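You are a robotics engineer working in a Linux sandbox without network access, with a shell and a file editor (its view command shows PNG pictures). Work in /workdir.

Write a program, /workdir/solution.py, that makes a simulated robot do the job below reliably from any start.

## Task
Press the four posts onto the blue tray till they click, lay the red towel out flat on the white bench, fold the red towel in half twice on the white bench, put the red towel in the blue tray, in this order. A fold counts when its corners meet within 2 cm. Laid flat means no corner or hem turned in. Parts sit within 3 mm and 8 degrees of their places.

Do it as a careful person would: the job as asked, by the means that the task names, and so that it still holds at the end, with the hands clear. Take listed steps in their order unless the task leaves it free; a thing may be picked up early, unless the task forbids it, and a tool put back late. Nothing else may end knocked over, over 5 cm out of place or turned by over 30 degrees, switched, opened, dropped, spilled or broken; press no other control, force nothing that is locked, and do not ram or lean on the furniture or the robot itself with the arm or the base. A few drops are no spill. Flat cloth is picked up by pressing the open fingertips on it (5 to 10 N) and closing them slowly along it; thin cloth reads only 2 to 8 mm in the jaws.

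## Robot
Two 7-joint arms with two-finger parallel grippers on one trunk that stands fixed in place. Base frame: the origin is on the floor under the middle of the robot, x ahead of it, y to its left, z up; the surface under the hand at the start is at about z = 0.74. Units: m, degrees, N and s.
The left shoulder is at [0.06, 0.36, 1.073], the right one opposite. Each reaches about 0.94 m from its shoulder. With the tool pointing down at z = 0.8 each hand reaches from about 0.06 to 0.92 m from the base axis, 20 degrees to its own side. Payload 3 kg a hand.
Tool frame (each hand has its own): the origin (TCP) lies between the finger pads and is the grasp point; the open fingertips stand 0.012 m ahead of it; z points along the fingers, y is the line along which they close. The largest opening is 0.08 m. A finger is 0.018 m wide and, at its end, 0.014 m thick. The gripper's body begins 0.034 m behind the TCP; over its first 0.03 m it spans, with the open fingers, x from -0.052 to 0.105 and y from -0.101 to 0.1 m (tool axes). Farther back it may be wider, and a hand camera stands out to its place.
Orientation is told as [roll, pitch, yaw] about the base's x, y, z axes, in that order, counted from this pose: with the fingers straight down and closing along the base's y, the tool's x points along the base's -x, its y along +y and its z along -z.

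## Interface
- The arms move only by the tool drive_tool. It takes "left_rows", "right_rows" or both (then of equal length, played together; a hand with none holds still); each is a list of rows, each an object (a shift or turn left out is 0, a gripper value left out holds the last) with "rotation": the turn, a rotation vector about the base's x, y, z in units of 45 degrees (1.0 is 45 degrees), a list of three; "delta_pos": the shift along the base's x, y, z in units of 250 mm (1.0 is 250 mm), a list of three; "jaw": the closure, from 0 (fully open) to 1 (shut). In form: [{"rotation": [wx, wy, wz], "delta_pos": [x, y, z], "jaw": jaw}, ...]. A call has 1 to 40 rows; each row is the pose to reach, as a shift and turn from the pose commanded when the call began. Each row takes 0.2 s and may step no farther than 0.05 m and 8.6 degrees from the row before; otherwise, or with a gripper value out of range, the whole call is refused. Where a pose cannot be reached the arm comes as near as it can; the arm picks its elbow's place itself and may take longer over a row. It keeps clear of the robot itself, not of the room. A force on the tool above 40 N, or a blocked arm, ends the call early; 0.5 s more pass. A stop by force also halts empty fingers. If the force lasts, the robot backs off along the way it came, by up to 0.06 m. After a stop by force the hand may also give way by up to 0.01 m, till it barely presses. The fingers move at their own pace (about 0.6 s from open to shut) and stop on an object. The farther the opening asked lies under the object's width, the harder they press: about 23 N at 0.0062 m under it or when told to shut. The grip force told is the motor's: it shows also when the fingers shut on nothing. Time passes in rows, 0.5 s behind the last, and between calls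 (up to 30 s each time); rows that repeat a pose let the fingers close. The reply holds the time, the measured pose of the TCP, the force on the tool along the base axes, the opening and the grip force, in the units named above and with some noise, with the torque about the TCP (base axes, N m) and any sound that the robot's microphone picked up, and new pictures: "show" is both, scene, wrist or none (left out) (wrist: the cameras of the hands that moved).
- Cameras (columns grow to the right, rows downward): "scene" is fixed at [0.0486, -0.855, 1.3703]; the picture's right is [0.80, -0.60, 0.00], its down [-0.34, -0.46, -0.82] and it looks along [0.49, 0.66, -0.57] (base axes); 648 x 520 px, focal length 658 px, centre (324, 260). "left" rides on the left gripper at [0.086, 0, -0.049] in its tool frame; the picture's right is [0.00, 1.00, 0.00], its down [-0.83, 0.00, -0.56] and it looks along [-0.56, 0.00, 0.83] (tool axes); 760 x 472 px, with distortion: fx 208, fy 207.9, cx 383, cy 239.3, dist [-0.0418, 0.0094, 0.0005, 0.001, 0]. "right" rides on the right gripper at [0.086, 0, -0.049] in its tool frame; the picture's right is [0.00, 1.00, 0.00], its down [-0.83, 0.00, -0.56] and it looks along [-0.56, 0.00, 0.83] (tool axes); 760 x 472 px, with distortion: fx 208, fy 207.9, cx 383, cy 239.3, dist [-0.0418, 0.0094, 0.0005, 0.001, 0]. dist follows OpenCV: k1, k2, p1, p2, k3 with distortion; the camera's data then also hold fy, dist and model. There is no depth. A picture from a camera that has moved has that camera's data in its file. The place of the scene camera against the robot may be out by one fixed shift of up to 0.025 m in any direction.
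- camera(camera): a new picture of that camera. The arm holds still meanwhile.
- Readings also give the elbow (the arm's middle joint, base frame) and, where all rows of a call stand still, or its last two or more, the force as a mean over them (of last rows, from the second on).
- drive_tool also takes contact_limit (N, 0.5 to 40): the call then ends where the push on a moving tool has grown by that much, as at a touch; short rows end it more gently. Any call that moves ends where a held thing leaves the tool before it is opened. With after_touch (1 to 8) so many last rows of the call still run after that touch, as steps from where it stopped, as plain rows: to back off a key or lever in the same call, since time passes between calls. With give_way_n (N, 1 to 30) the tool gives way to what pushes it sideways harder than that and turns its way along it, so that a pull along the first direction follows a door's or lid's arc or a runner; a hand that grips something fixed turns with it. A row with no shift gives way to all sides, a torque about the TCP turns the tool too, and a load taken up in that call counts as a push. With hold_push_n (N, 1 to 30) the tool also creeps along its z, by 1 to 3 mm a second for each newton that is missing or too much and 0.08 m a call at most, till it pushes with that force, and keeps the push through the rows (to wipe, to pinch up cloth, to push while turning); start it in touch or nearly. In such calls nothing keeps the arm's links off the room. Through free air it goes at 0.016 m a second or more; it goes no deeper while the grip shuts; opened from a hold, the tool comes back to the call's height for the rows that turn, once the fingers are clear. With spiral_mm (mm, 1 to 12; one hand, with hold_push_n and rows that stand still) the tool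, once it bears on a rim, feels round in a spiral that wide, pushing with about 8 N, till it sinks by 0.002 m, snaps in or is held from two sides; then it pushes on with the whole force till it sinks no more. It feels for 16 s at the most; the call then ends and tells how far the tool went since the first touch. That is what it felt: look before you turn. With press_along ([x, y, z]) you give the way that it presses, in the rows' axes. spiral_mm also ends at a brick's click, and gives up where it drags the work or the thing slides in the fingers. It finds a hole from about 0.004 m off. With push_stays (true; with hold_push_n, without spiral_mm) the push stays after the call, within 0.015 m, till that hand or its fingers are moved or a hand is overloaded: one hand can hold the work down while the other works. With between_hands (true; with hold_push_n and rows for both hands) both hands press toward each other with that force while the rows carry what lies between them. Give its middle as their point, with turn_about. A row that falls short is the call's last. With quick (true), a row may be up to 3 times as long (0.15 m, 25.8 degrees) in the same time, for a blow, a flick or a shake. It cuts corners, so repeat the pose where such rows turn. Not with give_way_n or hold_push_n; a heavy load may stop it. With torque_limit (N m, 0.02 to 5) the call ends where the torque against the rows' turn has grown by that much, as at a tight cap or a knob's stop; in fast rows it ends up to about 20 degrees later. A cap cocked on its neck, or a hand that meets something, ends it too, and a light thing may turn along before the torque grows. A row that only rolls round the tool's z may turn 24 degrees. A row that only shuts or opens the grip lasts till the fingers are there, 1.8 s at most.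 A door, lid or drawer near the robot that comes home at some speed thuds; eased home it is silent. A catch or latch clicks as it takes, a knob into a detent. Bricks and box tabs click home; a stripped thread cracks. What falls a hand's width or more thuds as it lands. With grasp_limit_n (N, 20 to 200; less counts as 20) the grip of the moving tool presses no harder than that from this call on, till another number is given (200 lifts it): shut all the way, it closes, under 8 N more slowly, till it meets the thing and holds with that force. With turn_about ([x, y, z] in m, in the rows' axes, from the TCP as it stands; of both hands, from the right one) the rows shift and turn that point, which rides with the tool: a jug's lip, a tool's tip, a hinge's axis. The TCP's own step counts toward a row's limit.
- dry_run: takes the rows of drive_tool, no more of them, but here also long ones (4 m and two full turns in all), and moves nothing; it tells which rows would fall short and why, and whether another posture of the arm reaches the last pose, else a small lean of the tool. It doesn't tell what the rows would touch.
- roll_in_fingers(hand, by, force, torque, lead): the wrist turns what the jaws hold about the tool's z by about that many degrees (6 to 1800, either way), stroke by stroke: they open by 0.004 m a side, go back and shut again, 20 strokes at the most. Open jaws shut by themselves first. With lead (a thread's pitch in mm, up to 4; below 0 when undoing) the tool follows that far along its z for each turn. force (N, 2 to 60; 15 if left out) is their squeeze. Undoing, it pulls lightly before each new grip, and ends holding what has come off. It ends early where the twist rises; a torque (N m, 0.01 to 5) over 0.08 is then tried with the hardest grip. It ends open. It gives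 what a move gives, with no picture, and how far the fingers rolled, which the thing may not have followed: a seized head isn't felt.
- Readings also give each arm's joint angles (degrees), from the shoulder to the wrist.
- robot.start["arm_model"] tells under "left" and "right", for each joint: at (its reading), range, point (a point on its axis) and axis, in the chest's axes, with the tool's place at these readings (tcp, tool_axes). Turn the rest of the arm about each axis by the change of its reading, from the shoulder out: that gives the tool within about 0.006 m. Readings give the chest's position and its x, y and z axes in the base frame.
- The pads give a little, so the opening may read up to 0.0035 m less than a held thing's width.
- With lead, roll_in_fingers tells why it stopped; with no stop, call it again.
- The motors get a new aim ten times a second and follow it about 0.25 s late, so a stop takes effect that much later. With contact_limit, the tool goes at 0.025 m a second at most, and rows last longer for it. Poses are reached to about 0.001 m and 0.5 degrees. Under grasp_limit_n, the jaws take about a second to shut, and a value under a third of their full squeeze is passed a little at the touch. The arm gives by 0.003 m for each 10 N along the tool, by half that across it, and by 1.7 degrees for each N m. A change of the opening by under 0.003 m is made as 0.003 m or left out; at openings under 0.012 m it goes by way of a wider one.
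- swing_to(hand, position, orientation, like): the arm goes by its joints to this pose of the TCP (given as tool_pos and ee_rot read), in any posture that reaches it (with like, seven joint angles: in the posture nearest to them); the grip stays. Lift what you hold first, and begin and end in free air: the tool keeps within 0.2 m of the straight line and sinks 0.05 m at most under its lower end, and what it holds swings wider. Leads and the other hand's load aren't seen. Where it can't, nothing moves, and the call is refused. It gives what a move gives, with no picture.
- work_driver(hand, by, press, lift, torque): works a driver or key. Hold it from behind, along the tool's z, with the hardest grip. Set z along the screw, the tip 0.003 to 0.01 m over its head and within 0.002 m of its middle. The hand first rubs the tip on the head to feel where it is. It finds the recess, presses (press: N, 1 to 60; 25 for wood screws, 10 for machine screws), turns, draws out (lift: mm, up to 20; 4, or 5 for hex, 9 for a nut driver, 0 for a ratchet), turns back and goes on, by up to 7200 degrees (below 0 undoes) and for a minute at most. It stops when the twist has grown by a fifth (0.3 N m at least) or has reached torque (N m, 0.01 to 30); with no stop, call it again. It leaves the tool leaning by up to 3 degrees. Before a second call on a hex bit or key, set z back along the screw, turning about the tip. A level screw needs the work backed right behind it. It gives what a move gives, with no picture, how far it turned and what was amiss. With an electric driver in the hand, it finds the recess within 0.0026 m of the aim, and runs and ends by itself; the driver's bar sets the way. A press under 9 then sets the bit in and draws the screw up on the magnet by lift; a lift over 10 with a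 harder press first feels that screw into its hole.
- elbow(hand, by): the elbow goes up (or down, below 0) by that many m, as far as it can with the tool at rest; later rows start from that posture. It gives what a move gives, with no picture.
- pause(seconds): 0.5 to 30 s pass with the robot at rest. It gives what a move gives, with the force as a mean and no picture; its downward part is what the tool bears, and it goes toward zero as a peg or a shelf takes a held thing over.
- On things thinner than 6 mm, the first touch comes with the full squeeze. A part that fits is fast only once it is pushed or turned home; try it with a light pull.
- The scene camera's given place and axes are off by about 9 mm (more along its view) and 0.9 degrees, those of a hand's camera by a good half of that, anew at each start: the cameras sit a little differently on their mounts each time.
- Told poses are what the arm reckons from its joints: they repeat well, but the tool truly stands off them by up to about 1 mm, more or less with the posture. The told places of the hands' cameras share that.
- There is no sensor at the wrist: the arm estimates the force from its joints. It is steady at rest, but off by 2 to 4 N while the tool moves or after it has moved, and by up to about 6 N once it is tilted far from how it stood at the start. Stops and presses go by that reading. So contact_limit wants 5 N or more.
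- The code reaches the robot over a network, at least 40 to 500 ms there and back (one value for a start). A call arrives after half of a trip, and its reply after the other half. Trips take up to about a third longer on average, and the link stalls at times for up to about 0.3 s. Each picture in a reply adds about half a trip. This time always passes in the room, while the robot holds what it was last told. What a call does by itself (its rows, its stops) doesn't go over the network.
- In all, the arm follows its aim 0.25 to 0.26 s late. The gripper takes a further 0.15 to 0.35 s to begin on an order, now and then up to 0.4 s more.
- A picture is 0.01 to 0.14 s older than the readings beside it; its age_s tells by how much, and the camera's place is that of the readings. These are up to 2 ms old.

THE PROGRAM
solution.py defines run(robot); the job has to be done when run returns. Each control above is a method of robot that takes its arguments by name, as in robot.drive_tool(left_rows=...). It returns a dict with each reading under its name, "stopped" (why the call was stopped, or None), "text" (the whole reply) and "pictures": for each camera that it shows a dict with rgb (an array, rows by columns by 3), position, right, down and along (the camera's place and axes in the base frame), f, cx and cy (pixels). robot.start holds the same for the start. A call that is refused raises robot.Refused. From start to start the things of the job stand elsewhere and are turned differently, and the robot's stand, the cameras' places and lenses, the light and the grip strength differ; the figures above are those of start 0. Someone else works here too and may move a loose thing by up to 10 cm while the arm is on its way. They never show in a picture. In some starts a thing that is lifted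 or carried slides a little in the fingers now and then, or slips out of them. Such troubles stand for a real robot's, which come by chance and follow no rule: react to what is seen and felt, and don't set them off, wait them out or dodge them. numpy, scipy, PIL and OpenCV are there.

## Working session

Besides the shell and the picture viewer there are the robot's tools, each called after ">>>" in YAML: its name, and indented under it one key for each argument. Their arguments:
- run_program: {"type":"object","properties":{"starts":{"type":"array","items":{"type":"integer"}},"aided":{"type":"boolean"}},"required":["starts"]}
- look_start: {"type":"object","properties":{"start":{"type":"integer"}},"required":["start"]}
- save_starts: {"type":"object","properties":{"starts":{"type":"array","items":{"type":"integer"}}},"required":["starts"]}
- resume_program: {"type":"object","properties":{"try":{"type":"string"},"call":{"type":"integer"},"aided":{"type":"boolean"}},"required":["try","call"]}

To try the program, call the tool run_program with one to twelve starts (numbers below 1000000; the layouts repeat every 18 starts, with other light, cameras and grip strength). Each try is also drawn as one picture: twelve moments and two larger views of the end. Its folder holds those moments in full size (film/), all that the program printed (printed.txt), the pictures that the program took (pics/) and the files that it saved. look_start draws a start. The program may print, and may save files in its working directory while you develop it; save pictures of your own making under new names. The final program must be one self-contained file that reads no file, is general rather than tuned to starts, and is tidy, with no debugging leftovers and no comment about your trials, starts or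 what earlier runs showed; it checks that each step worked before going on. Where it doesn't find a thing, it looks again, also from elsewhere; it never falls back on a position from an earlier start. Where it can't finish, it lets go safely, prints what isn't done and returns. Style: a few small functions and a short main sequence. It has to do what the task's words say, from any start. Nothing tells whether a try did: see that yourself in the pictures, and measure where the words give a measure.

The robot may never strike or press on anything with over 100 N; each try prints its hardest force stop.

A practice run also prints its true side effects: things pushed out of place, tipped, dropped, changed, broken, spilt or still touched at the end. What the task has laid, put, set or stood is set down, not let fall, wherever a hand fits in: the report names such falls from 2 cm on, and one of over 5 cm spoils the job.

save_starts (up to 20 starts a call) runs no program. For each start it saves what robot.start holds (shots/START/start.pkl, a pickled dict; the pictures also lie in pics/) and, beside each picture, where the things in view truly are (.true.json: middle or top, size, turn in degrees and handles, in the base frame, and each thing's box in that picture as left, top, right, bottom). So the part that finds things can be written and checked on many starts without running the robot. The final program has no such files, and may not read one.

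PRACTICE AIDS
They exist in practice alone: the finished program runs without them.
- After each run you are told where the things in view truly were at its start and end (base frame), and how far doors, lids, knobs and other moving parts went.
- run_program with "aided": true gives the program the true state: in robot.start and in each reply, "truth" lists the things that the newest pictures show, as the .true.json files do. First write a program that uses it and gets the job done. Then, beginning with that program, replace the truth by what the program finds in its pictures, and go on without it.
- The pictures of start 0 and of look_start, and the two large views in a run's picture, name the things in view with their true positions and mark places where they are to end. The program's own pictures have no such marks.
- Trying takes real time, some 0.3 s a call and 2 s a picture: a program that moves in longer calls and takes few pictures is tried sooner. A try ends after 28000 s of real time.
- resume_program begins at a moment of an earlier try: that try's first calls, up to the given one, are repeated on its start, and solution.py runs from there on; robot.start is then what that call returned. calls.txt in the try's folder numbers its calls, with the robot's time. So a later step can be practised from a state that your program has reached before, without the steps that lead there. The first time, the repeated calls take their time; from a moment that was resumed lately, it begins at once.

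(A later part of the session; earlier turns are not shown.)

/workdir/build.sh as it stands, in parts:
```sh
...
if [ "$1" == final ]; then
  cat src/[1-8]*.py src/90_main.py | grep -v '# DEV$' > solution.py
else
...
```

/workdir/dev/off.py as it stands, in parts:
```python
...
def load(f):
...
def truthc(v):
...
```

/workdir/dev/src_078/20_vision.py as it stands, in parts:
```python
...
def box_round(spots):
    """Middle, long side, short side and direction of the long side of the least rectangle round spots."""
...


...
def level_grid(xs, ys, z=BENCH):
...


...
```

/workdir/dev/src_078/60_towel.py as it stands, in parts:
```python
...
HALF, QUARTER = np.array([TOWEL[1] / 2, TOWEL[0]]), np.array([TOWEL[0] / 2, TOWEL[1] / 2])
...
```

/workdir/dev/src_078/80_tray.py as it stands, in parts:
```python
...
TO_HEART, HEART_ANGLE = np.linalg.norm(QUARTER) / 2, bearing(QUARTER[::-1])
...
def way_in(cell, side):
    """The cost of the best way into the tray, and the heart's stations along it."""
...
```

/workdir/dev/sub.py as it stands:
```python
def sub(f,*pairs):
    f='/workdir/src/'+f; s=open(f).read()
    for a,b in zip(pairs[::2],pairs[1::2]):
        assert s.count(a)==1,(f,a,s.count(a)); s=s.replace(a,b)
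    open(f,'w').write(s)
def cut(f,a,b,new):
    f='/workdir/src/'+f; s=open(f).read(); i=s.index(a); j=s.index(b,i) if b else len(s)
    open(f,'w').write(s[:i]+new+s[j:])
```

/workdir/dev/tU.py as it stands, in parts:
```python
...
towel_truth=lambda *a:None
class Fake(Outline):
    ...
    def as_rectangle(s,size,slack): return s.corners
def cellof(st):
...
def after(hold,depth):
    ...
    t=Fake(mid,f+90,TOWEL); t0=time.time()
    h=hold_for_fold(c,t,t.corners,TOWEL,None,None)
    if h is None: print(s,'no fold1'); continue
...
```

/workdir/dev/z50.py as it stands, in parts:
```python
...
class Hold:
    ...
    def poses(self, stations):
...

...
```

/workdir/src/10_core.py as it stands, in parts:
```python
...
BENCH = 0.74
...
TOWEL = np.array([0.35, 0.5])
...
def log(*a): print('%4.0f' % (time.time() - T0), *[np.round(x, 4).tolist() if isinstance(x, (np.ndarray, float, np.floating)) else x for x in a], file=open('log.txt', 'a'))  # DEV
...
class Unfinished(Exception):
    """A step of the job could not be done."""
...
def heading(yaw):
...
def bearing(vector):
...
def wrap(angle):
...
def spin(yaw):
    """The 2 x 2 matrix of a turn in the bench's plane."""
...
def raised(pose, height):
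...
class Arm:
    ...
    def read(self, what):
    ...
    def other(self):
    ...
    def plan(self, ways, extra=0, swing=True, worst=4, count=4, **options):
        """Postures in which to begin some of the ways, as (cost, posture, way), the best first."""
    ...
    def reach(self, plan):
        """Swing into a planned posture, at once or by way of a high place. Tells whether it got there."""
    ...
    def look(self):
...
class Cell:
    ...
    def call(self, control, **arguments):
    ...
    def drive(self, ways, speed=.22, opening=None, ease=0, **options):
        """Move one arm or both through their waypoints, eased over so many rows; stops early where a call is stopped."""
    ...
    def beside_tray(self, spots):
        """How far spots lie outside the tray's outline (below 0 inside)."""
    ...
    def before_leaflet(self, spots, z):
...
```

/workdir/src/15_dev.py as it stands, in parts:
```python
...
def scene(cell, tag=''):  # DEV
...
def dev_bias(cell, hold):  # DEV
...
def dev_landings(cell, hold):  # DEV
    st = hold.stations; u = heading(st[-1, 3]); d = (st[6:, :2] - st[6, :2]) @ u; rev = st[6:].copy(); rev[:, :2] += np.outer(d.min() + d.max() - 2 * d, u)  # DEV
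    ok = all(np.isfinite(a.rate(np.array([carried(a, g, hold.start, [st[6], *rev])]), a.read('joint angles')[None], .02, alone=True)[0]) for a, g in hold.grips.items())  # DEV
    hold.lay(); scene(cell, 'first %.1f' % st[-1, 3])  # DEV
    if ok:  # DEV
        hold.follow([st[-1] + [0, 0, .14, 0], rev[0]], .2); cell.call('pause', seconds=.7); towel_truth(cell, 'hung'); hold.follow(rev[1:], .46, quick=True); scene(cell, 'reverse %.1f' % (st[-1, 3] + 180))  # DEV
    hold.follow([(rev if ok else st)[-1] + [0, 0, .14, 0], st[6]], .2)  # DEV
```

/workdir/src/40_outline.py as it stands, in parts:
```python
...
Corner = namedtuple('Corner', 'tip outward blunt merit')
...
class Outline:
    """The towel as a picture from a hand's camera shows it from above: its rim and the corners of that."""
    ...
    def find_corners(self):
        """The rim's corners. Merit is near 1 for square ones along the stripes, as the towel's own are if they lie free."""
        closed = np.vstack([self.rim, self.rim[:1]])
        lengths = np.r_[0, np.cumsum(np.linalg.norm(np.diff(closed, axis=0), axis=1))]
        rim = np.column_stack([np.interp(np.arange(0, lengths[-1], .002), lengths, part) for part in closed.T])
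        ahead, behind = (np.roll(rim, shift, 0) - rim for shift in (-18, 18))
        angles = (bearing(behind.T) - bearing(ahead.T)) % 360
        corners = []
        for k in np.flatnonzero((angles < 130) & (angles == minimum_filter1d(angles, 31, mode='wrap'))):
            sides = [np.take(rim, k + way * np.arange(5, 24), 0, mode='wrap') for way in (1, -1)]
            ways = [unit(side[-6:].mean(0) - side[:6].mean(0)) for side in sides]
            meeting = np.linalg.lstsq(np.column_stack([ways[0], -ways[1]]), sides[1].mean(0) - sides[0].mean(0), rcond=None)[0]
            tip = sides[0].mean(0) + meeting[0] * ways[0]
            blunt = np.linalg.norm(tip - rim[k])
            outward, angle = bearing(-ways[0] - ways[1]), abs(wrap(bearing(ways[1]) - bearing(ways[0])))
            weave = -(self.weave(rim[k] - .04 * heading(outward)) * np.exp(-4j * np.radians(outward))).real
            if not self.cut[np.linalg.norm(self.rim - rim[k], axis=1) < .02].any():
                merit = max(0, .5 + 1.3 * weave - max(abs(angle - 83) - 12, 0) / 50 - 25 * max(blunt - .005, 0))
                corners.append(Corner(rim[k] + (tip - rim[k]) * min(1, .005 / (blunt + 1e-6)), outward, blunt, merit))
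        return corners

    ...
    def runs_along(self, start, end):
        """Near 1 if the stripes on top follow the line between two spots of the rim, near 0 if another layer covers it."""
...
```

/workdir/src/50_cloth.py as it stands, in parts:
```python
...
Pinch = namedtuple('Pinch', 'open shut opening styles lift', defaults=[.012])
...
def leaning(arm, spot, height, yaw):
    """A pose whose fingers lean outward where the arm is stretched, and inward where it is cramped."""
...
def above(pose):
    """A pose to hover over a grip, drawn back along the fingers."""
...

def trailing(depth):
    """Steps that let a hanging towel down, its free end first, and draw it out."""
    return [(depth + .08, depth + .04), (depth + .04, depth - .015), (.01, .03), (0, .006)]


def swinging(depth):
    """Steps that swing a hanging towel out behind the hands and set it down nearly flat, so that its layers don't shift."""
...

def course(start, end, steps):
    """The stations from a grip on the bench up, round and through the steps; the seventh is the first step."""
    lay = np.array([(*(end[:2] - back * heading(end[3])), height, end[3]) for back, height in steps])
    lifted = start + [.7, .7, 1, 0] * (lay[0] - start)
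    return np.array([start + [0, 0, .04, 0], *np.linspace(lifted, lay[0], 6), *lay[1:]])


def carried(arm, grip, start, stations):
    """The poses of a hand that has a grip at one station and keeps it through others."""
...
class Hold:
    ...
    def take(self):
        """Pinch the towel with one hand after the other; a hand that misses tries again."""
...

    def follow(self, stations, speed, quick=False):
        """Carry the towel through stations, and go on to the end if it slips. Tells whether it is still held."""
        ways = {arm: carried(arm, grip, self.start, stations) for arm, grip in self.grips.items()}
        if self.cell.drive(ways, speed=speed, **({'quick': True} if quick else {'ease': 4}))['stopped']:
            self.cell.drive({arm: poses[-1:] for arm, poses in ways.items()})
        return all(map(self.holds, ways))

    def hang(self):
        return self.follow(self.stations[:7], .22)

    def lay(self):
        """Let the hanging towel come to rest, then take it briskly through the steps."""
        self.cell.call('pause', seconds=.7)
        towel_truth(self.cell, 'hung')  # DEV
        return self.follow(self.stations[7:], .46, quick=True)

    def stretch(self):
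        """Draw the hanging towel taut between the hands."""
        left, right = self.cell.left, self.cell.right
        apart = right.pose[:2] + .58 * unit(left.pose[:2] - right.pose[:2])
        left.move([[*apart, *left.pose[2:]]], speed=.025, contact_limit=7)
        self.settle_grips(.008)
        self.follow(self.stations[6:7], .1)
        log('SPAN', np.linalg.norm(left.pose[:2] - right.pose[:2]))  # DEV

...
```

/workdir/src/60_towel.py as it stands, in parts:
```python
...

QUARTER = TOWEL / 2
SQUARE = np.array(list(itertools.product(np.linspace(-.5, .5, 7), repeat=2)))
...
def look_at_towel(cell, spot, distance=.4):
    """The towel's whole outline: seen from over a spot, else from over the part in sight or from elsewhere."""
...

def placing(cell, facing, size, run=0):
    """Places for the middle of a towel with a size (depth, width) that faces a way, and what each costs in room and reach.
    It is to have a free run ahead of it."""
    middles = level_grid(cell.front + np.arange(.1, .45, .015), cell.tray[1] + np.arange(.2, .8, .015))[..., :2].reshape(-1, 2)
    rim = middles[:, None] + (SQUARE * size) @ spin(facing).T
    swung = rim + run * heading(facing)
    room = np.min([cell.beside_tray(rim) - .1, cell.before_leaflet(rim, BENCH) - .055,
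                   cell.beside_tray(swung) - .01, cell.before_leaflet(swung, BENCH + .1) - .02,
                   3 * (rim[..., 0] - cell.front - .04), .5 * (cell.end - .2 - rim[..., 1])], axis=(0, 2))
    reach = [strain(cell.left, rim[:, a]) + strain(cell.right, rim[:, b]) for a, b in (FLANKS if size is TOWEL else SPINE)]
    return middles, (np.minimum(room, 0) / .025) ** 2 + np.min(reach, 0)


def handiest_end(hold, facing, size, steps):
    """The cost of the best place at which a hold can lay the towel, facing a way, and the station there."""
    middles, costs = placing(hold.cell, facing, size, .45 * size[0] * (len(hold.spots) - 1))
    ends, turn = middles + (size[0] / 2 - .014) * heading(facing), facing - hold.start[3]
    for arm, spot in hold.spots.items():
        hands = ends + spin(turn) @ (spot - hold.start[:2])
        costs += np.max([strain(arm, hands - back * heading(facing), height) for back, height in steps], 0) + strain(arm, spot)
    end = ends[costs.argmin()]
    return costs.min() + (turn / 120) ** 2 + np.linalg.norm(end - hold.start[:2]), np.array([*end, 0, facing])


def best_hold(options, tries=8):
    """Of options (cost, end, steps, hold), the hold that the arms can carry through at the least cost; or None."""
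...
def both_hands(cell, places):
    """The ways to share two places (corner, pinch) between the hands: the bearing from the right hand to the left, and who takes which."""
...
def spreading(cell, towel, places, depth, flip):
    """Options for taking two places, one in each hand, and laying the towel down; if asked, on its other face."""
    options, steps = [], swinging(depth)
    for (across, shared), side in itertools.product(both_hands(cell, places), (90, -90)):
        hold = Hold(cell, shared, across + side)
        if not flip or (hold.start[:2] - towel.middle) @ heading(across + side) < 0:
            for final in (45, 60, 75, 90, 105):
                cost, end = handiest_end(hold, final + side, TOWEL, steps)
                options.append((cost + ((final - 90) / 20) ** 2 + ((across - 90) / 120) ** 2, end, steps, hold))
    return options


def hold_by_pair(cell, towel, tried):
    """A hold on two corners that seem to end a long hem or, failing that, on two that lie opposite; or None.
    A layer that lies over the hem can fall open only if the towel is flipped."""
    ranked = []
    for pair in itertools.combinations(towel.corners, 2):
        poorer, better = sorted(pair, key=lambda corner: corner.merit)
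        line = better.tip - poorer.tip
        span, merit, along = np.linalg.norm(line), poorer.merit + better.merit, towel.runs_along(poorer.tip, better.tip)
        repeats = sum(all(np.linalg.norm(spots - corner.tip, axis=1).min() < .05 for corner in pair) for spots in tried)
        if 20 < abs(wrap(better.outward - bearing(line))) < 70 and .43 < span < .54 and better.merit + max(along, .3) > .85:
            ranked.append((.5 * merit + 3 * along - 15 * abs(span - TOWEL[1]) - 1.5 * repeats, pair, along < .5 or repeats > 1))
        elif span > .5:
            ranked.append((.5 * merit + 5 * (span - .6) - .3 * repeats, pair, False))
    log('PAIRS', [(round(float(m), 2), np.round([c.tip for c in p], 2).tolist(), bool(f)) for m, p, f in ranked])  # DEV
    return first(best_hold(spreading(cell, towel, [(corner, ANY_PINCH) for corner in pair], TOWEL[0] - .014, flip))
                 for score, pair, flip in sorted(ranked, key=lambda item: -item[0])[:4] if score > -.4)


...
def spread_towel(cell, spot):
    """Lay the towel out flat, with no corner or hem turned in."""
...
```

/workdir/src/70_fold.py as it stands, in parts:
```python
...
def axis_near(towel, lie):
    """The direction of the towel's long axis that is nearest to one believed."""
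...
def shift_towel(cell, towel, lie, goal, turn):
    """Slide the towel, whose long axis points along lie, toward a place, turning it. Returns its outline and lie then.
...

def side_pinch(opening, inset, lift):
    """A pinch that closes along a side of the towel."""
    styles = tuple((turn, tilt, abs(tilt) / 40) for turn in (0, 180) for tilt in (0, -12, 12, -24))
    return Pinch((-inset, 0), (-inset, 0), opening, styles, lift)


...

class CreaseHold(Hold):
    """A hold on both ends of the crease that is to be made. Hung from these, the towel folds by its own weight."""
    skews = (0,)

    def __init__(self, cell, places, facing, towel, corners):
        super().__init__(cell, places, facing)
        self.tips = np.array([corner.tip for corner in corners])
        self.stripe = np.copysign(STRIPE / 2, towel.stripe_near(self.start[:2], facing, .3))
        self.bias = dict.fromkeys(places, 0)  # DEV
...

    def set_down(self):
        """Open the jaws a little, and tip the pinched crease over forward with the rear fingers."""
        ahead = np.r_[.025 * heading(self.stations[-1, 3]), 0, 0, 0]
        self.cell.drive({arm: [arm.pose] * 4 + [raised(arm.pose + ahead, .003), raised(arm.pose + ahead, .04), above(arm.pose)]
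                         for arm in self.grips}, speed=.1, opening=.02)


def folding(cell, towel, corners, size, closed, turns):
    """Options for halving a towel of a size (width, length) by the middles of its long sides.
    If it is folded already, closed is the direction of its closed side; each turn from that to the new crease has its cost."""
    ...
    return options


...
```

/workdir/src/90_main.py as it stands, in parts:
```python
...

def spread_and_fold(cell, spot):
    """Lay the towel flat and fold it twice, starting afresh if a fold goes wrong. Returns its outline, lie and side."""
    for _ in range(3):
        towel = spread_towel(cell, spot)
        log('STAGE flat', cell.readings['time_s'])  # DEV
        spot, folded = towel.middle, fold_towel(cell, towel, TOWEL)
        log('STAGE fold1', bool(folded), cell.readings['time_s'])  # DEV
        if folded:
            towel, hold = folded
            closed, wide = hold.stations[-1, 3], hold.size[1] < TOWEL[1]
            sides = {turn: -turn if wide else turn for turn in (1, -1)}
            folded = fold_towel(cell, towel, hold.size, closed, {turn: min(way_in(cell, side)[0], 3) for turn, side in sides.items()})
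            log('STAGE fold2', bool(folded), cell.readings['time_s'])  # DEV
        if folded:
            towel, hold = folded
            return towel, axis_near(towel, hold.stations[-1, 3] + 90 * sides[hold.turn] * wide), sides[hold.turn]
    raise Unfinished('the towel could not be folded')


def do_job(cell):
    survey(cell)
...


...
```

View /workdir/v/a.png

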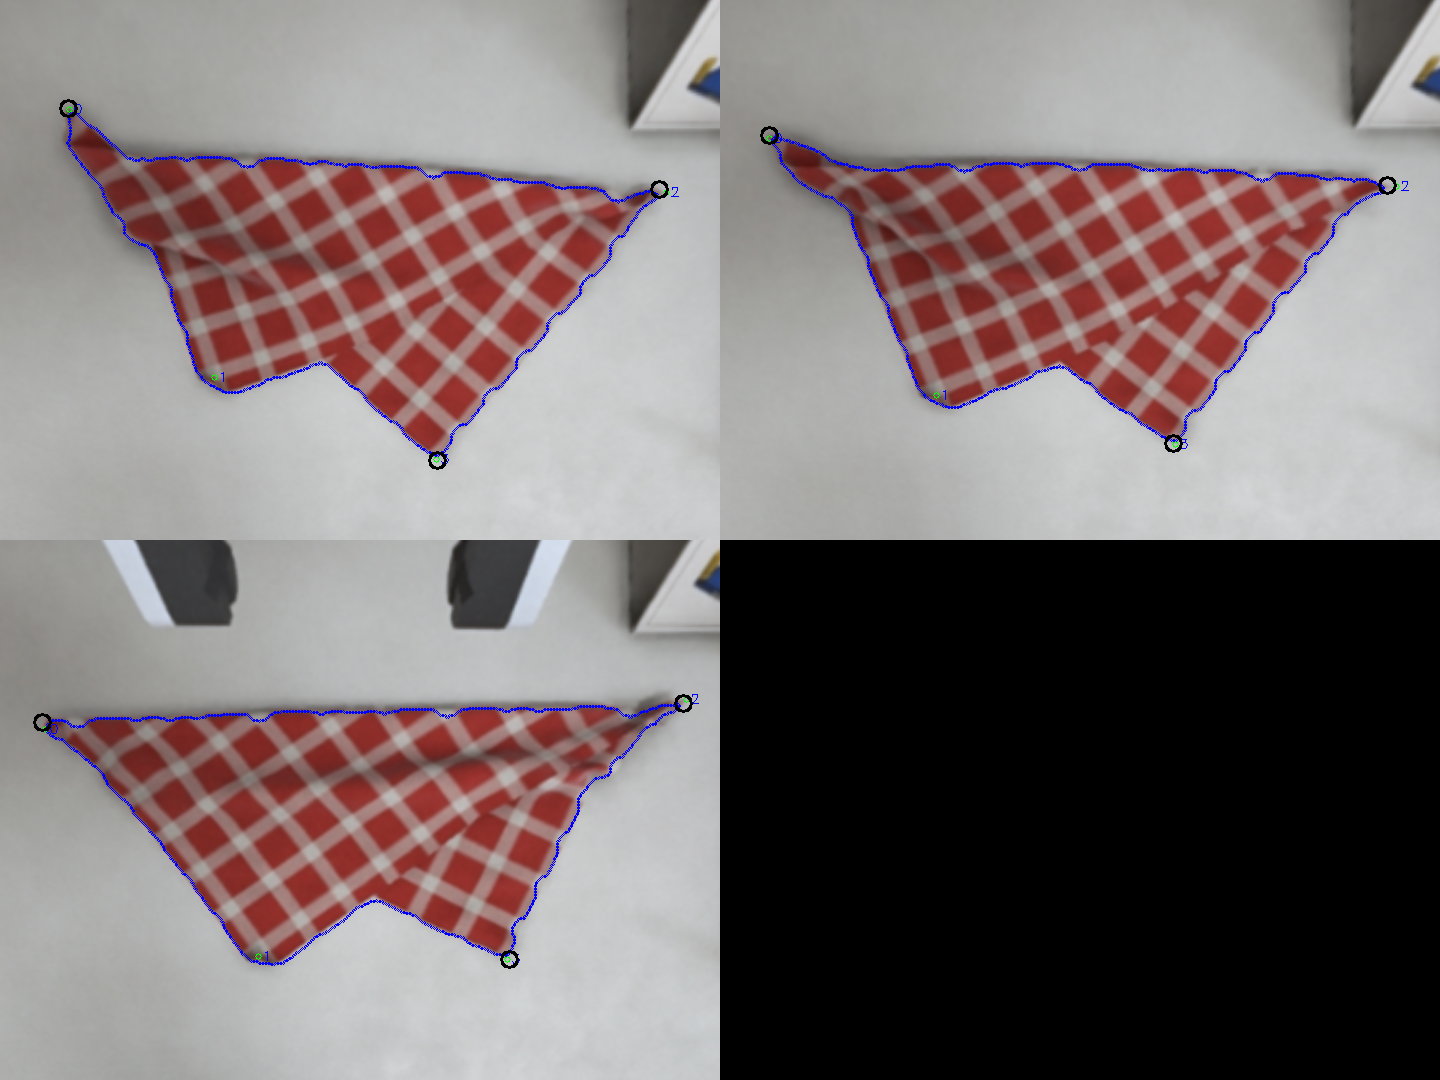

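```bash
cd /workdir; cat > /tmp/e.py <<'E'
exec(open('/workdir/dev/sub.py').read())
sub('40_outline.py','''        ahead, behind = (np.roll(rim, shift, 0) - rim for shift in (-18, 18))
        angles = (bearing(behind.T) - bearing(ahead.T)) % 360
''','''        angles = np.mean([(bearing((np.roll(rim, far, 0) - rim).T) - bearing((np.roll(rim, -far, 0) - rim).T)) % 360 for far in (16, 30)], 0)
''','(angles < 130)','(angles < 135)')
E
python3 /tmp/e.py; cat > dev/tZ.py <<'E'
exec(open('/workdir/dev/tU.py').read().split("if __name__")[0])
S=[]
for d in sorted(glob.glob('/workdir/runs/06[15]_*')+glob.glob('/workdir/runs/079_*')+glob.glob('/workdir/runs/08*_*')):
    st=int(d.split('start')[1]); cell=cellof(st); L=open(d+'/log.txt').read().split('\n'); seen=[]; on=True
    for i,l in enumerate(L):
        if 'STAGE flat' in l: on=False
        if 'STAGE fold' in l and 'False' in l: on=True
        if 'TOWEL seen' in l and on:
            k=[x for x in L[:i] if ' kept ' in x][-1].split(); seen.append((int(k[2]),k[3],float(l.split(']] ')[1].split()[0])))
    for j,(n,nm,op) in enumerate(seen):
        v=load(d+'/p%03d_%s.pkl'%(n,nm)); C=truthc(v); t=Outline(cell,v)
        if t.as_rectangle(TOWEL,.055) is not None: continue
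        P=[]
        for a,b in itertools.combinations(t.corners,2):
            line=b.tip-a.tip; s=np.linalg.norm(line)
            if s>.28:
                ids=[(np.linalg.norm(C[:,:2]-k.tip,axis=1).argmin(),np.linalg.norm(C[:,:2]-k.tip,axis=1).min()) for k in (a,b)]
                kind={3:'L',2:'D',4:'D',1:'S',5:'S'}.get(ids[0][0]+ids[1][0],'-') if ids[0][0]!=ids[1][0] else '-'
                if max(ids[0][1],ids[1][1])>.055: kind='-'
                P.append(dict(kind=kind,span=s,along=t.runs_along(a.tip,b.tip),m=(a.merit,b.merit),ang=(wrap(a.outward-bearing(-line)),wrap(b.outward-bearing(line))),bl=(a.blunt,b.blunt),err=max(ids[0][1],ids[1][1])))
        S.append((d.split('/')[-1],n,op,seen[j+1][2] if j+1<len(seen) else None,P))
pickle.dump(S,open('/tmp/S.pkl','wb'))
for s in S:
    H=[p for p in s[4] if .42<p['span']<.55 and (p['along']>.3 or p['kind']=='L')]
    if H: print(s[0][:3],s[0][9:],s[1],s[2],'->',s[3],' | '.join('%s %.2f al %.2f m %.1f %.1f a %d %d'%(p['kind'],p['span'],p['along'],*p['m'],*p['ang']) for p in sorted(H,key=lambda p:-p['along'])))
print(len(S))
E
python3 dev/tZ.py
```

```text
061 18 23 0.33 -> 0.35 - 0.47 al 0.32 m 0.3 0.1 a 38 19
061 18 38 0.35 -> 0.35 - 0.49 al 0.36 m 0.6 0.2 a -23 60
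061 18 39 0.35 -> 0.35 - 0.49 al 0.43 m 0.8 0.2 a -24 60
061 18 40 0.35 -> 0.35 - 0.49 al 0.40 m 0.6 0.2 a -21 59
061 18 41 0.35 -> 0.35 - 0.49 al 0.42 m 0.7 0.2 a -23 60
061 18 42 0.35 -> 0.41 - 0.49 al 0.44 m 0.6 0.2 a -22 60
061 18 44 0.41 -> 0.56 - 0.52 al 0.79 m 0.1 0.2 a -12 33
061 18 48 0.56 -> 0.46 - 0.46 al 0.40 m 0.0 0.0 a -28 56
061 18 50 0.46 -> None - 0.53 al 0.86 m 0.1 0.6 a -5 23
061 21 32 0.59 -> 0.97 L 0.50 al 0.87 m 0.9 0.0 a -41 16 | L 0.50 al -0.04 m 0.2 1.0 a -10 47
061 22 26 0.53 -> 0.79 L 0.45 al -0.04 m 0.8 0.9 a 48 -53 | L 0.48 al -0.05 m 0.5 0.9 a 11 -36
061 22 29 0.79 -> 0.97 L 0.52 al 0.87 m 0.8 0.7 a 33 -34
061 24 29 0.33 -> 0.33 L 0.46 al 0.27 m 0.5 0.5 a 18 -61 | L 0.44 al -0.33 m 0.3 0.5 a -79 -55
061 24 32 0.33 -> 0.35 L 0.46 al 0.14 m 0.3 0.6 a 15 -61
061 24 35 0.35 -> 0.56 L 0.48 al 0.64 m 0.3 0.5 a 24 -65 | L 0.46 al 0.18 m 0.1 0.5 a -50 -58
061 24 38 0.56 -> 0.94 L 0.51 al 0.94 m 0.3 1.0 a 39 -36 | L 0.49 al 0.75 m 0.0 1.0 a -50 -29
061 25 25 0.5 -> 0.94 L 0.48 al 0.90 m 0.7 0.2 a 42 -8 | L 0.44 al -0.15 m 0.0 1.0 a -36 -26
061 28 27 0.4 -> 0.57 L 0.46 al 0.71 m 0.0 0.0 a 17 67 | L 0.51 al 0.69 m 0.0 0.6 a 21 23
061 28 30 0.57 -> 0.92 L 0.51 al 0.89 m 0.0 0.9 a 16 39 | L 0.50 al -0.00 m 0.1 1.0 a 13 -48
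061 29 29 0.57 -> 0.97 L 0.48 al 0.63 m 0.0 1.0 a 24 -52
061 31 27 0.53 -> 0.93 L 0.50 al 0.78 m 0.0 1.0 a 10 -43
061 32 22 0.34 -> 0.54 - 0.46 al 0.43 m 0.3 0.2 a 71 22
061 32 25 0.54 -> 0.5 L 0.45 al 0.87 m 0.7 0.1 a 46 -23 | L 0.49 al 0.22 m 0.0 0.9 a -33 -30
061 32 29 0.5 -> 0.96 L 0.50 al 0.42 m 0.0 1.0 a -57 36 | L 0.51 al 0.14 m 0.0 1.0 a 30 31
061 33 26 0.45 -> 0.79 L 0.51 al 0.41 m 0.0 0.5 a 0 15 | L 0.47 al 0.37 m 0.0 0.6 a -7 51
061 33 29 0.79 -> 0.97 L 0.46 al 0.94 m 0.7 1.0 a 45 -49 | - 0.53 al 0.45 m 0.9 0.4 a 37 -27
061 34 26 0.29 -> 0.46 - 0.44 al 0.62 m 0.1 0.2 a -2 -87
061 34 29 0.46 -> 0.88 L 0.46 al -0.25 m 0.0 0.8 a 3 -47
061 34 46 0.71 -> 0.87 L 0.51 al 0.84 m 0.8 0.9 a -49 38 | L 0.46 al -0.16 m 0.0 0.7 a 77 -55
061 34 51 0.87 -> 0.92 L 0.49 al 0.85 m 0.5 0.7 a -48 49 | L 0.51 al 0.75 m 0.4 0.7 a 44 -50
061 34 63 0.88 -> 0.97 L 0.51 al 0.85 m 1.0 0.8 a -49 41 | L 0.51 al 0.75 m 0.6 0.8 a 49 -44
065 135 34 0.57 -> 0.97 L 0.47 al 0.74 m 0.0 1.0 a 23 -49 | L 0.50 al 0.14 m 0.0 0.9 a 6 38
065 19 39 0.57 -> 0.98 L 0.49 al 0.85 m 0.2 1.0 a 25 -50 | L 0.51 al -0.10 m 0.0 0.9 a 5 37
065 23 25 0.41 -> 0.58 - 0.52 al 0.39 m 0.0 0.2 a -36 -20
065 23 29 0.58 -> 0.86 L 0.50 al 0.88 m 0.8 0.9 a -22 -37 | L 0.48 al 0.78 m 0.7 0.9 a 59 -44 | L 0.49 al -0.55 m 0.7 0.9 a -1 54
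065 23 32 0.86 -> 0.95 L 0.50 al 0.76 m 0.7 0.6 a 40 -47 | L 0.51 al 0.64 m 0.8 0.1 a -30 27
065 26 27 0.37 -> 0.54 - 0.43 al 0.36 m 0.6 0.8 a -6 25
065 26 30 0.54 -> 0.97 L 0.46 al 0.81 m 0.8 0.5 a 44 21
065 30 24 0.31 -> 0.57 L 0.47 al -0.98 m 0.0 0.0 a -5 -45
065 30 28 0.57 -> 0.21 L 0.50 al 0.81 m 0.3 1.0 a 30 -40
065 30 37 0.32 -> 0.67 - 0.43 al 0.66 m 0.5 0.7 a 37 50
065 30 40 0.67 -> 0.96 L 0.51 al 0.84 m 1.0 0.7 a -36 38
065 35 28 0.35 -> 0.37 L 0.44 al -1.12 m 0.3 0.3 a -21 18
065 35 30 0.37 -> 0.3 L 0.45 al -0.70 m 0.4 0.0 a 21 -3
065 35 40 0.67 -> 0.91 L 0.46 al 0.74 m 0.9 1.0 a 58 -48 | - 0.49 al 0.48 m 0.9 0.0 a 44 -1
065 35 58 0.44 -> 0.59 - 0.43 al 0.54 m 0.5 0.4 a 84 -67
065 35 61 0.59 -> None L 0.49 al 0.57 m 0.0 0.9 a 8 -52 | L 0.50 al 0.10 m 0.0 0.2 a -2 46
065 36 25 0.32 -> 0.24 L 0.46 al 0.77 m 0.0 0.3 a -14 -56 | D 0.53 al 0.54 m 0.0 0.5 a -19 -26
065 36 53 0.65 -> 0.94 L 0.49 al 0.88 m 0.8 0.8 a 46 -45
065 43 25 0.6 -> 0.45 - 0.50 al 0.51 m 0.5 0.2 a -40 35 | L 0.45 al -0.71 m 0.0 0.7 a -40 -1
065 43 30 0.58 -> 0.47 L 0.51 al 0.87 m 0.0 0.3 a -12 35 | L 0.50 al -0.06 m 0.0 0.8 a 0 -44
065 43 33 0.47 -> 0.33 L 0.51 al -0.16 m 0.7 0.0 a 40 9
065 43 38 0.33 -> 0.48 L 0.49 al 0.36 m 0.4 0.0 a 6 15
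065 43 43 0.58 -> 0.59 L 0.47 al 0.72 m 0.4 0.0 a 42 -14 | L 0.45 al 0.53 m 0.7 0.7 a 23 -58
065 43 46 0.59 -> 0.52 L 0.49 al 0.79 m 0.7 0.0 a 40 0 | L 0.47 al 0.75 m 0.2 0.9 a -17 -47
065 43 49 0.52 -> 0.4 L 0.43 al 0.64 m 0.0 0.7 a -15 -46 | L 0.42 al 0.41 m 0.5 0.7 a 54 -53
065 43 51 0.4 -> 0.59 L 0.44 al 0.65 m 0.7 0.1 a 36 49 | L 0.44 al 0.42 m 0.5 0.1 a -38 55
065 43 54 0.59 -> None L 0.50 al 0.81 m 0.0 0.9 a -7 39 | L 0.49 al -0.13 m 0.6 0.1 a -42 6
065 46 28 0.58 -> 0.96 L 0.50 al 0.88 m 0.0 0.9 a 11 -42 | L 0.49 al 0.07 m 1.0 0.3 a 49 5
065 47 28 0.36 -> 0.65 L 0.50 al 0.33 m 0.0 0.6 a 24 -45
065 47 31 0.65 -> 0.26 L 0.51 al 0.95 m 0.9 0.9 a 36 -31 | - 0.52 al 0.71 m 0.5 0.7 a 6 36
065 47 37 0.3 -> 0.59 - 0.50 al 0.89 m 0.0 0.0 a 6 -19 | - 0.47 al 0.81 m 0.1 0.0 a 74 -24 | - 0.50 al 0.75 m 0.0 0.0 a 1 39 | D 0.46 al 0.65 m 0.0 0.7 a 53 -50 | - 0.47 al 0.61 m 0.1 0.0 a 69 33 | D 0.47 al 0.33 m 0.0 0.7 a -5 -45
065 47 40 0.59 -> 0.97 L 0.47 al 0.82 m 0.8 0.6 a 50 8 | L 0.52 al -0.05 m 0.5 0.8 a 16 -35
065 49 27 0.49 -> 0.27 L 0.48 al 0.87 m 0.0 0.0 a -39 21 | L 0.45 al 0.81 m 0.0 0.0 a -44 67 | L 0.46 al -0.16 m 0.7 0.0 a -38 3
065 49 41 0.29 -> 0.77 D 0.48 al 0.68 m 0.0 0.6 a 82 -69 | - 0.50 al 0.57 m 0.0 0.6 a 76 17 | - 0.45 al 0.41 m 0.6 0.0 a 41 -68
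065 49 45 0.77 -> 0.52 L 0.45 al 0.75 m 0.7 0.3 a -46 40
065 49 48 0.52 -> 0.26 L 0.46 al 0.61 m 0.0 0.4 a -18 45 | L 0.49 al 0.03 m 0.4 0.0 a -28 4
065 49 52 0.4 -> 0.67 L 0.46 al -0.84 m 0.9 0.5 a 12 71
065 49 56 0.67 -> None L 0.46 al 0.73 m 0.8 0.1 a 48 -63 | L 0.50 al 0.60 m 0.8 0.0 a 44 -22
065 50 26 0.38 -> 0.57 - 0.46 al 0.37 m 0.1 0.1 a 75 49
065 50 29 0.57 -> 0.59 L 0.47 al 0.65 m 0.1 0.9 a -53 34 | L 0.47 al -0.61 m 0.4 0.9 a -48 7
065 50 32 0.59 -> 0.46 L 0.49 al 0.72 m 0.4 1.0 a 17 35 | L 0.46 al 0.68 m 0.0 1.0 a -51 41 | L 0.50 al 0.03 m 0.0 0.7 a 1 -46
065 50 36 0.46 -> 0.54 L 0.50 al 0.16 m 0.8 0.0 a 44 -12
065 50 39 0.54 -> 0.43 L 0.49 al 0.85 m 0.7 0.0 a 40 1 | L 0.51 al -0.14 m 0.0 0.9 a -10 -28
065 50 42 0.43 -> 0.54 L 0.50 al -0.23 m 0.0 0.8 a -21 42
065 50 45 0.54 -> 0.51 L 0.51 al 0.78 m 0.0 0.9 a -6 38 | L 0.46 al -0.25 m 0.1 0.3 a -52 0 | L 0.49 al -0.68 m 0.0 0.3 a -8 -5
065 50 47 0.51 -> 0.54 L 0.50 al 0.87 m 0.4 0.3 a 20 -30
065 50 50 0.54 -> 0.96 L 0.50 al 0.88 m 0.0 0.9 a 32 -45 | L 0.46 al -1.31 m 0.9 0.0 a 48 -63
079 1 13 0.38 -> 0.48 L 0.48 al -1.11 m 1.0 0.0 a 50 -29
079 1 16 0.48 -> 0.72 L 0.48 al 0.48 m 1.0 0.0 a -48 9
079 1 19 0.72 -> 0.56 L 0.51 al 0.63 m 0.6 0.0 a 31 18
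079 1 23 0.56 -> 0.53 L 0.48 al 0.80 m 0.0 0.4 a 9 51 | L 0.51 al 0.26 m 0.9 0.0 a -36 -17
079 1 26 0.53 -> 0.55 L 0.49 al 0.45 m 0.5 0.0 a 42 13
079 1 30 0.55 -> 0.55 L 0.50 al 0.86 m 0.0 0.6 a -13 39 | L 0.51 al -0.19 m 0.9 0.0 a -39 -1
079 1 33 0.55 -> 0.35 L 0.49 al 0.52 m 0.0 0.5 a -7 56 | L 0.52 al -0.25 m 0.8 0.0 a -34 4
079 1 35 0.35 -> 0.39 - 0.48 al 0.42 m 0.0 0.1 a 7 -62
079 1 38 0.39 -> 0.82 L 0.46 al 0.67 m 0.0 0.9 a -33 45
079 1 41 0.82 -> 0.88 L 0.51 al 0.83 m 0.9 0.9 a -42 40 | L 0.52 al 0.79 m 0.0 0.0 a -1 -14
158
```

```bash
cd /workdir; cat > /tmp/e.py <<'E'
exec(open('/workdir/dev/sub.py').read())
cut('50_cloth.py','def trailing','def course','''def trailing(depth):
    """Steps that let a hanging towel down, its free end first, and draw it out."""
    return [(depth + .075, depth + .03), (depth + .035, depth - .015), (.01, .03), (0, .025), (0, .003)]


''')
cut('50_cloth.py','    def follow','    def stretch','''    def follow(self, stations, speed, quick=False):
        """Carry the towel through stations, and go on to the end if it slips. Tells whether it is still held."""
        ways = {arm: carried(arm, grip, self.start, stations) for arm, grip in self.grips.items()}
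        if self.cell.drive(ways, speed=speed, **({'quick': True} if quick else {'ease': 5}))['stopped']:
            self.cell.drive({arm: poses[-1:] for arm, poses in ways.items()})
        return all(map(self.holds, ways))

    def hang(self):
        return self.follow(self.stations[:7], .22)

    def lay(self):
        towel_truth(self.cell, 'hung')  # DEV
        return self.follow(self.stations[6:], .16)

''')
sub('50_cloth.py',"        self.follow(self.stations[6:7], .1)\n","")
cut('60_towel.py','def placing','    reach = [strain','''def placing(cell, facing, size, runs=(0,)):
    """Places for the middle of a towel with a size (depth, width) that faces a way, and what each costs in room and reach.
    It is to be free to run so far ahead."""
    middles = level_grid(cell.front + np.arange(.1, .45, .015), cell.tray[1] + np.arange(.2, .8, .015))[..., :2].reshape(-1, 2)
    rim = middles[:, None] + (SQUARE * size) @ spin(facing).T
    swept = [np.minimum(cell.beside_tray(spots) - .01, cell.before_leaflet(spots, BENCH + .05) - .02)
             for spots in (rim + run * heading(facing) for run in runs)]
    room = np.min([cell.beside_tray(rim) - .1, cell.before_leaflet(rim, BENCH) - .055, *swept,
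                   3 * (rim[..., 0] - cell.front - .04), .5 * (cell.end - .2 - rim[..., 1])], axis=(0, 2))
''')
sub('60_towel.py','''    middles, costs = placing(hold.cell, facing, size, .45 * size[0] * (len(hold.spots) - 1))
''','''    backs, heights = np.transpose(steps)
    middles, costs = placing(hold.cell, facing, size, (size[0] - .014 - backs.max(), (heights / 2 - backs).max()))
''',"options, steps = [], swinging(depth)","options, steps = [], trailing(depth)",
'''        if 20 < abs(wrap(better.outward - bearing(line))) < 70 and .43 < span < .54 and better.merit + max(along, .3) > .85:
''','''        square = any(20 < abs(wrap(corner.outward - bearing(way))) < 70 for corner, way in ((better, line), (poorer, -line)))
        if square and .43 < span < .54 and max(along, .25) + better.merit / 2 > .65:
''')
s=open('src/70_fold.py').read()
s=s[:s.index('def side_pinch')]+'''def side_pinch(opening, inset, lift, skews=(0,)):
    """A pinch that closes along a side of the towel."""
    styles = tuple((turn + skew, tilt, abs(tilt) / 40 + abs(skew) / 15)
                   for turn in (0, 180) for tilt in (0, -12, 12, -24) for skew in skews)
    return Pinch((-inset, 0), (-inset, 0), opening, styles, lift)


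# The closed side of a folded towel is lifted first: that raises a ridge in both layers, which the other hand can pinch.
HEM_PINCH, CLOSED_PINCH, OPEN_PINCH = side_pinch(.04, .016, .012, (0, -30, 30)), side_pinch(.07, .016, .04), side_pinch(.06, .012, .03)
# The half that lands underneath falls a little short, so the towel is pinched this far behind its midline.
SETBACKS = {HEM_PINCH: .002, CLOSED_PINCH: .003, OPEN_PINCH: .005}
# Steps that take a row each. Two layers are drawn out briskly. Four are swung out behind the hands and set down
# nearly flat, so that they don't shift on each other.
DRAW = [(.365, .275), (.265, .235), (.165, .17), (.085, .1), (.035, .05), (.01, .02), (0, .006)]
SWING = [(.136, .196), (.092, .18), (.007, .185), (.093, .185), (.178, .166), (.134, .09), (.067, .031), (.015, .006), (0, .006)]


'''+s[s.index('class CreaseHold'):s.index('def folding')]+'''def halved(size):
    return size[::-1] * [.5, 1]


def hold_for_fold(cell, towel, corners, closed):
    """The best hold on the middles of the towel's long sides; or None. A folded towel's closed side faces as given."""
    places, options = [], []
    size, steps = (HALF, DRAW) if closed is None else (QUARTER, SWING)
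    for a, b in (corners[1:3], [corners[3], corners[0]]):
        outward = bearing(b.tip - a.tip) - 90
        pinch = HEM_PINCH if closed is None else CLOSED_PINCH if abs(wrap(outward - closed)) < 90 else OPEN_PINCH
        places.append((Corner((a.tip + b.tip) / 2, outward, 0, 1), pinch))
    for (across, shared), side in itertools.product(both_hands(cell, places), (90, -90)):
        hold = CreaseHold(cell, shared, across + side, towel, corners)
        hold.side = closed is not None and np.sign(wrap(closed - hold.start[3]))
        for final in np.arange(-15, 200, 15):
            if abs(final - across) < 100:
                cost, end = handiest_end(hold, final + side, size, steps)
                cost += 3 * heading(final)[1] ** 2 + heading(final + side)[1] if closed is None else min(way_in(cell, hold.side)[0], 3)
                options.append((cost + ((final - 90) / 90) ** 2, end, steps, hold))
    return best_hold(options, 16)


def bring_in_reach(cell, towel, size, closed):
    """Slide the towel to where both hands reach it better. Returns its outline and the direction of its closed side then."""
    lie, options = box_round(towel.rim)[3] if closed is None else axis_near(towel, closed + 90), []
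    for turn in [0] if closed is None else range(-90, 91, 15):
        middles, costs = placing(cell, lie - 90 + turn, size * 1)
        options.append((costs.min() + 3 * heading(lie + turn)[1] ** 2, turn, middles[costs.argmin()]))
    _, turn, goal = min(options, key=lambda option: option[0])
    towel, lie = shift_towel(cell, towel, lie, goal, turn)
    return towel, None if closed is None else lie - 90


def fold_towel(cell, towel, closed=None):
    """Fold the towel in half. Returns its outline and the hold that made the fold, or None."""
    size, folded = (TOWEL, HALF) if closed is None else (HALF, QUARTER)
    for _ in range(5):
        corners = towel.as_rectangle(size, .04)
        if corners is None:
            return None
        hold = hold_for_fold(cell, towel, corners, closed)
        if hold and closed is None: dev_bias(cell, hold)  # DEV
        if hold is None:
            towel, closed = bring_in_reach(cell, towel, size, closed)
        elif hold.take():
            towel_truth(cell, 'taken')  # DEV
            hold.hang()
            if closed is not None: dev_landings(cell, hold)  # DEV
            held = hold.lay()
            scene(cell, 'laid %.1f' % hold.stations[-1, 3])  # DEV
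            hold.set_down()
            for a in hold.grips: a.look()  # DEV
            towel = look_at_towel(cell, hold.middle, .33)
            return (towel, hold) if held and towel.as_rectangle(folded, .03) else None
        else:
            towel = look_at_towel(cell, towel.middle)
    return None


'''
s=s.replace('''def halved(size):
    return size[::-1] * [.5, 1]


''','').replace('''    def set_down(self):''','''    def lay(self):
        """Let the hanging towel come to rest, then take it quickly through the steps."""
        self.cell.call('pause', seconds=1)
        towel_truth(self.cell, 'hung')  # DEV
        return self.follow(self.stations[7:], .74, quick=True)

    def set_down(self):''')
open('src/70_fold.py','w').write(s)
sub('60_towel.py','QUARTER = TOWEL / 2','HALF, QUARTER = TOWEL[::-1] * [.5, 1], TOWEL / 2')
cut('90_main.py','def spread_and_fold','def do_job','''def spread_and_fold(cell, spot):
    """Lay the towel flat and fold it twice, starting afresh if a fold goes wrong. Returns its outline, lie and side."""
    for _ in range(3):
        towel = spread_towel(cell, spot)
        log('STAGE flat', cell.readings['time_s'])  # DEV
        spot, folded = towel.middle, fold_towel(cell, towel)
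        log('STAGE fold1', bool(folded), cell.readings['time_s'])  # DEV
        if folded:
            folded = fold_towel(cell, folded[0], folded[1].stations[-1, 3])
            log('STAGE fold2', bool(folded), cell.readings['time_s'])  # DEV
            if not folded: raise Unfinished('DEV stop')  # DEV
        if folded:
            towel, hold = folded
            return towel, axis_near(towel, hold.stations[-1, 3] + 90 * hold.side), hold.side
    raise Unfinished('the towel could not be folded')


''')
sub('15_dev.py','hold.follow(rev[1:], .46, quick=True)','hold.follow(rev[1:], .74, quick=True)')
E
python3 /tmp/e.py; ./build.sh; python3 - <<'E'
s=open('/workdir/dev/tU.py').read()
s=s[:s.index("    h=hold_for_fold")]+'''    shift_towel=lambda cell,towel,lie,goal,turn:(Fake(goal,lie+turn,towel.size),lie+turn)
    closed=None
    for size,d in ((TOWEL,.25),(HALF,.175)):
        t0=time.time(); h=hold_for_fold(c,t,t.corners,closed)
        if h is None:
            t,closed=bring_in_reach(c,t,size,closed); s+=" SLID (%.2f %.2f) %s"%(t.middle[0]-c.front,t.middle[1]-c.tray[1],closed); h=hold_for_fold(c,t,t.corners,closed)
        if h is None: break
        mid,f=after(h,d); s+=' F from %4d to %4d (%.2f %.2f) c%.1f t%.0f|'%(h.start[3],f,mid[0]-c.front,mid[1]-c.tray[1],h.cost,time.time()-t0)
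        t=Fake(mid,f+90,HALF); closed=f
    if h is None: print(s,'NONE',flush=True); continue
    side=h.side; stn=way_in(c,side)[1]; goal,wanted=stn[0,:2]-TO_HEART*heading(stn[0,3]),stn[0,3]+side*HEART_ANGLE; lie=f+90*side
    print(s,'side %d way %.1f/%.1f slide %.2f turn %d'%(side,way_in(c,side)[0],way_in(c,-side)[0],np.linalg.norm(goal-mid),wrap(wanted-lie)),flush=True)
'''
open('/workdir/dev/tU.py','w').write(s)
E
(python3 dev/tU.py 2 0 1 3 4 5 6 7 8 > /tmp/a.txt 2>&1 &) ; timeout 550 python3 dev/tU.py 9 10 11 12 13 14 15 16 17 > /tmp/b.txt 2>&1; while pgrep -f tU.py >/dev/null; do sleep 2; done; cat /tmp/a.txt /tmp/b.txt
```

```text
1688 solution.py
 2 flat (0.22 0.47)   90 c1.6 t1| SLID (0.22 0.46) None NONE
 0 flat (0.30 0.58)   75 c1.5 t1| F from   74 to   90 (0.22 0.62) c2.6 t107| F from  179 to  165 (0.24 0.44) c0.7 t1| side -1 way 0.0/0.0 slide 0.14 turn 169
 1 flat (0.22 0.50)   90 c1.7 t1| F from  -90 to  -75 (0.24 0.38) c2.9 t22| F from   15 to    0 (0.22 0.37) c0.4 t1| side -1 way 0.0/0.0 slide 0.09 turn -36
 3 flat (0.28 0.56)   75 c2.1 t1| F from   74 to   75 (0.24 0.44) c2.4 t79| F from  165 to  165 (0.28 0.41) c0.2 t1| side -1 way 0.0/0.0 slide 0.17 turn 172
 4 flat (0.22 0.53)   90 c1.7 t2| F from   89 to   90 (0.22 0.43) c1.7 t2| F from  179 to  165 (0.24 0.41) c0.2 t1| side -1 way 1.0/1.0 slide 0.15 turn 157
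 5 flat (0.28 0.55)   75 c0.9 t1| F from   75 to   75 (0.25 0.43) c2.4 t84| F from  165 to  180 (0.30 0.37) c0.2 t1| side -1 way 0.0/0.0 slide 0.07 turn 130
 6 flat (0.28 0.55)   75 c0.3 t1| F from   74 to   90 (0.22 0.47) c3.3 t32| F from    0 to  -15 (0.27 0.44) c0.2 t1| side 1 way 1.2/2.9 slide 0.11 turn -152
 7 flat (0.20 0.46)   90 c1.9 t1| F from  -90 to  -15 (0.21 0.43) c1.6 t2| SLID (0.22 0.35) -90.0 F from    0 to    0 (0.13 0.35) c0.1 t61| side -1 way 0.0/0.0 slide 0.13 turn -32
 8 flat (0.22 0.49)   90 c2.7 t2| F from  -90 to  -60 (0.25 0.41) c2.9 t25| F from   30 to    0 (0.22 0.37) c0.2 t1| side -1 way 0.0/0.0 slide 0.07 turn -31
 9 flat (0.28 0.59)   75 c1.0 t1| F from -105 to  -75 (0.25 0.52) c4.3 t83| F from  195 to  180 (0.22 0.47) c0.3 t1| side 1 way 1.0/7.0 slide 0.17 turn 8
10 flat (0.22 0.53)   90 c2.5 t1| F from  -90 to  -30 (0.24 0.47) c1.3 t2| F from  240 to  180 (0.15 0.46) c2.2 t26| side 1 way 0.7/5.4 slide 0.23 turn 19
11 flat (0.22 0.52)   90 c1.8 t1| F from  -90 to  -15 (0.22 0.47) c1.5 t2| F from   74 to   90 (0.17 0.44) c2.0 t64| side -1 way 1.1/1.0 slide 0.17 turn -122
12 flat (0.22 0.50)   90 c2.3 t1| F from  -90 to  -75 (0.24 0.38) c2.7 t24| F from   15 to    0 (0.22 0.37) c0.4 t1| side -1 way 0.0/0.0 slide 0.07 turn -25
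13 flat (0.28 0.59)   75 c1.0 t1| F from   74 to   75 (0.25 0.50) c2.2 t82| F from  -15 to    0 (0.30 0.40) c0.2 t1| side 1 way 0.3/0.7 slide 0.10 turn -159
14 flat (0.20 0.49)   90 c2.8 t1| F from  -90 to  -15 (0.22 0.47) c1.2 t2| F from   74 to   90 (0.17 0.46) c1.9 t54| side -1 way 1.2/1.0 slide 0.15 turn -121
15 flat (0.20 0.55)   90 c1.9 t1| F from  -90 to  -15 (0.22 0.53) c1.1 t2| F from   74 to   90 (0.17 0.50) c1.9 t28| side -1 way 0.4/2.7 slide 0.25 turn -98
16 flat (0.22 0.56)   90 c1.7 t1| F from  -90 to  -75 (0.24 0.46) c1.7 t15| F from   15 to    0 (0.22 0.46) c0.1 t1| side -1 way 1.0/3.2 slide 0.13 turn -12
17 flat (0.28 0.50)   75 c0.3 t1| F from -105 to  -75 (0.25 0.43) c4.3 t83| F from   15 to    0 (0.25 0.37) c0.1 t1| side -1 way 0.0/0.0 slide 0.06 turn -43
```

```bash
cd /workdir; cat > dev/tV.py <<'E'
exec(open('/workdir/dev/tU.py').read().split("if __name__")[0])
c=cellof(2); a=c.right
for x in (.285,.315):
  for y in (.42,.45,.48,.51):
    s='%.3f %.2f '%(x,y)
    for skew in (0,20,30,45):
        ways=[]
        for turn in (0,180):
            for tilt in (0,-12,12,-24):
                g=leaning(a,np.array([x,y]),0,180+turn+skew)+[0,0,0,0,tilt]; ways.append([above(g),g,raised(g,.04)])
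        p=a.plan(ways,swing=False,alone=True,opening=.04,count=1); s+=' | %d: %s'%(skew,'%.1f %s'%(p[0][0],p[0][2][1,3:].round()) if p else '-')
    print(s)
E
python3 dev/tV.py
```

```text
0.285 0.42  | 0: - | 20: - | 30: - | 45: -
0.285 0.45  | 0: - | 20: - | 30: - | 45: -
0.285 0.48  | 0: - | 20: - | 30: - | 45: -
0.285 0.51  | 0: - | 20: - | 30: - | 45: -
0.315 0.42  | 0: - | 20: - | 30: - | 45: -
0.315 0.45  | 0: - | 20: - | 30: - | 45: -
0.315 0.48  | 0: - | 20: - | 30: - | 45: -
0.315 0.51  | 0: - | 20: - | 30: - | 45: -
```

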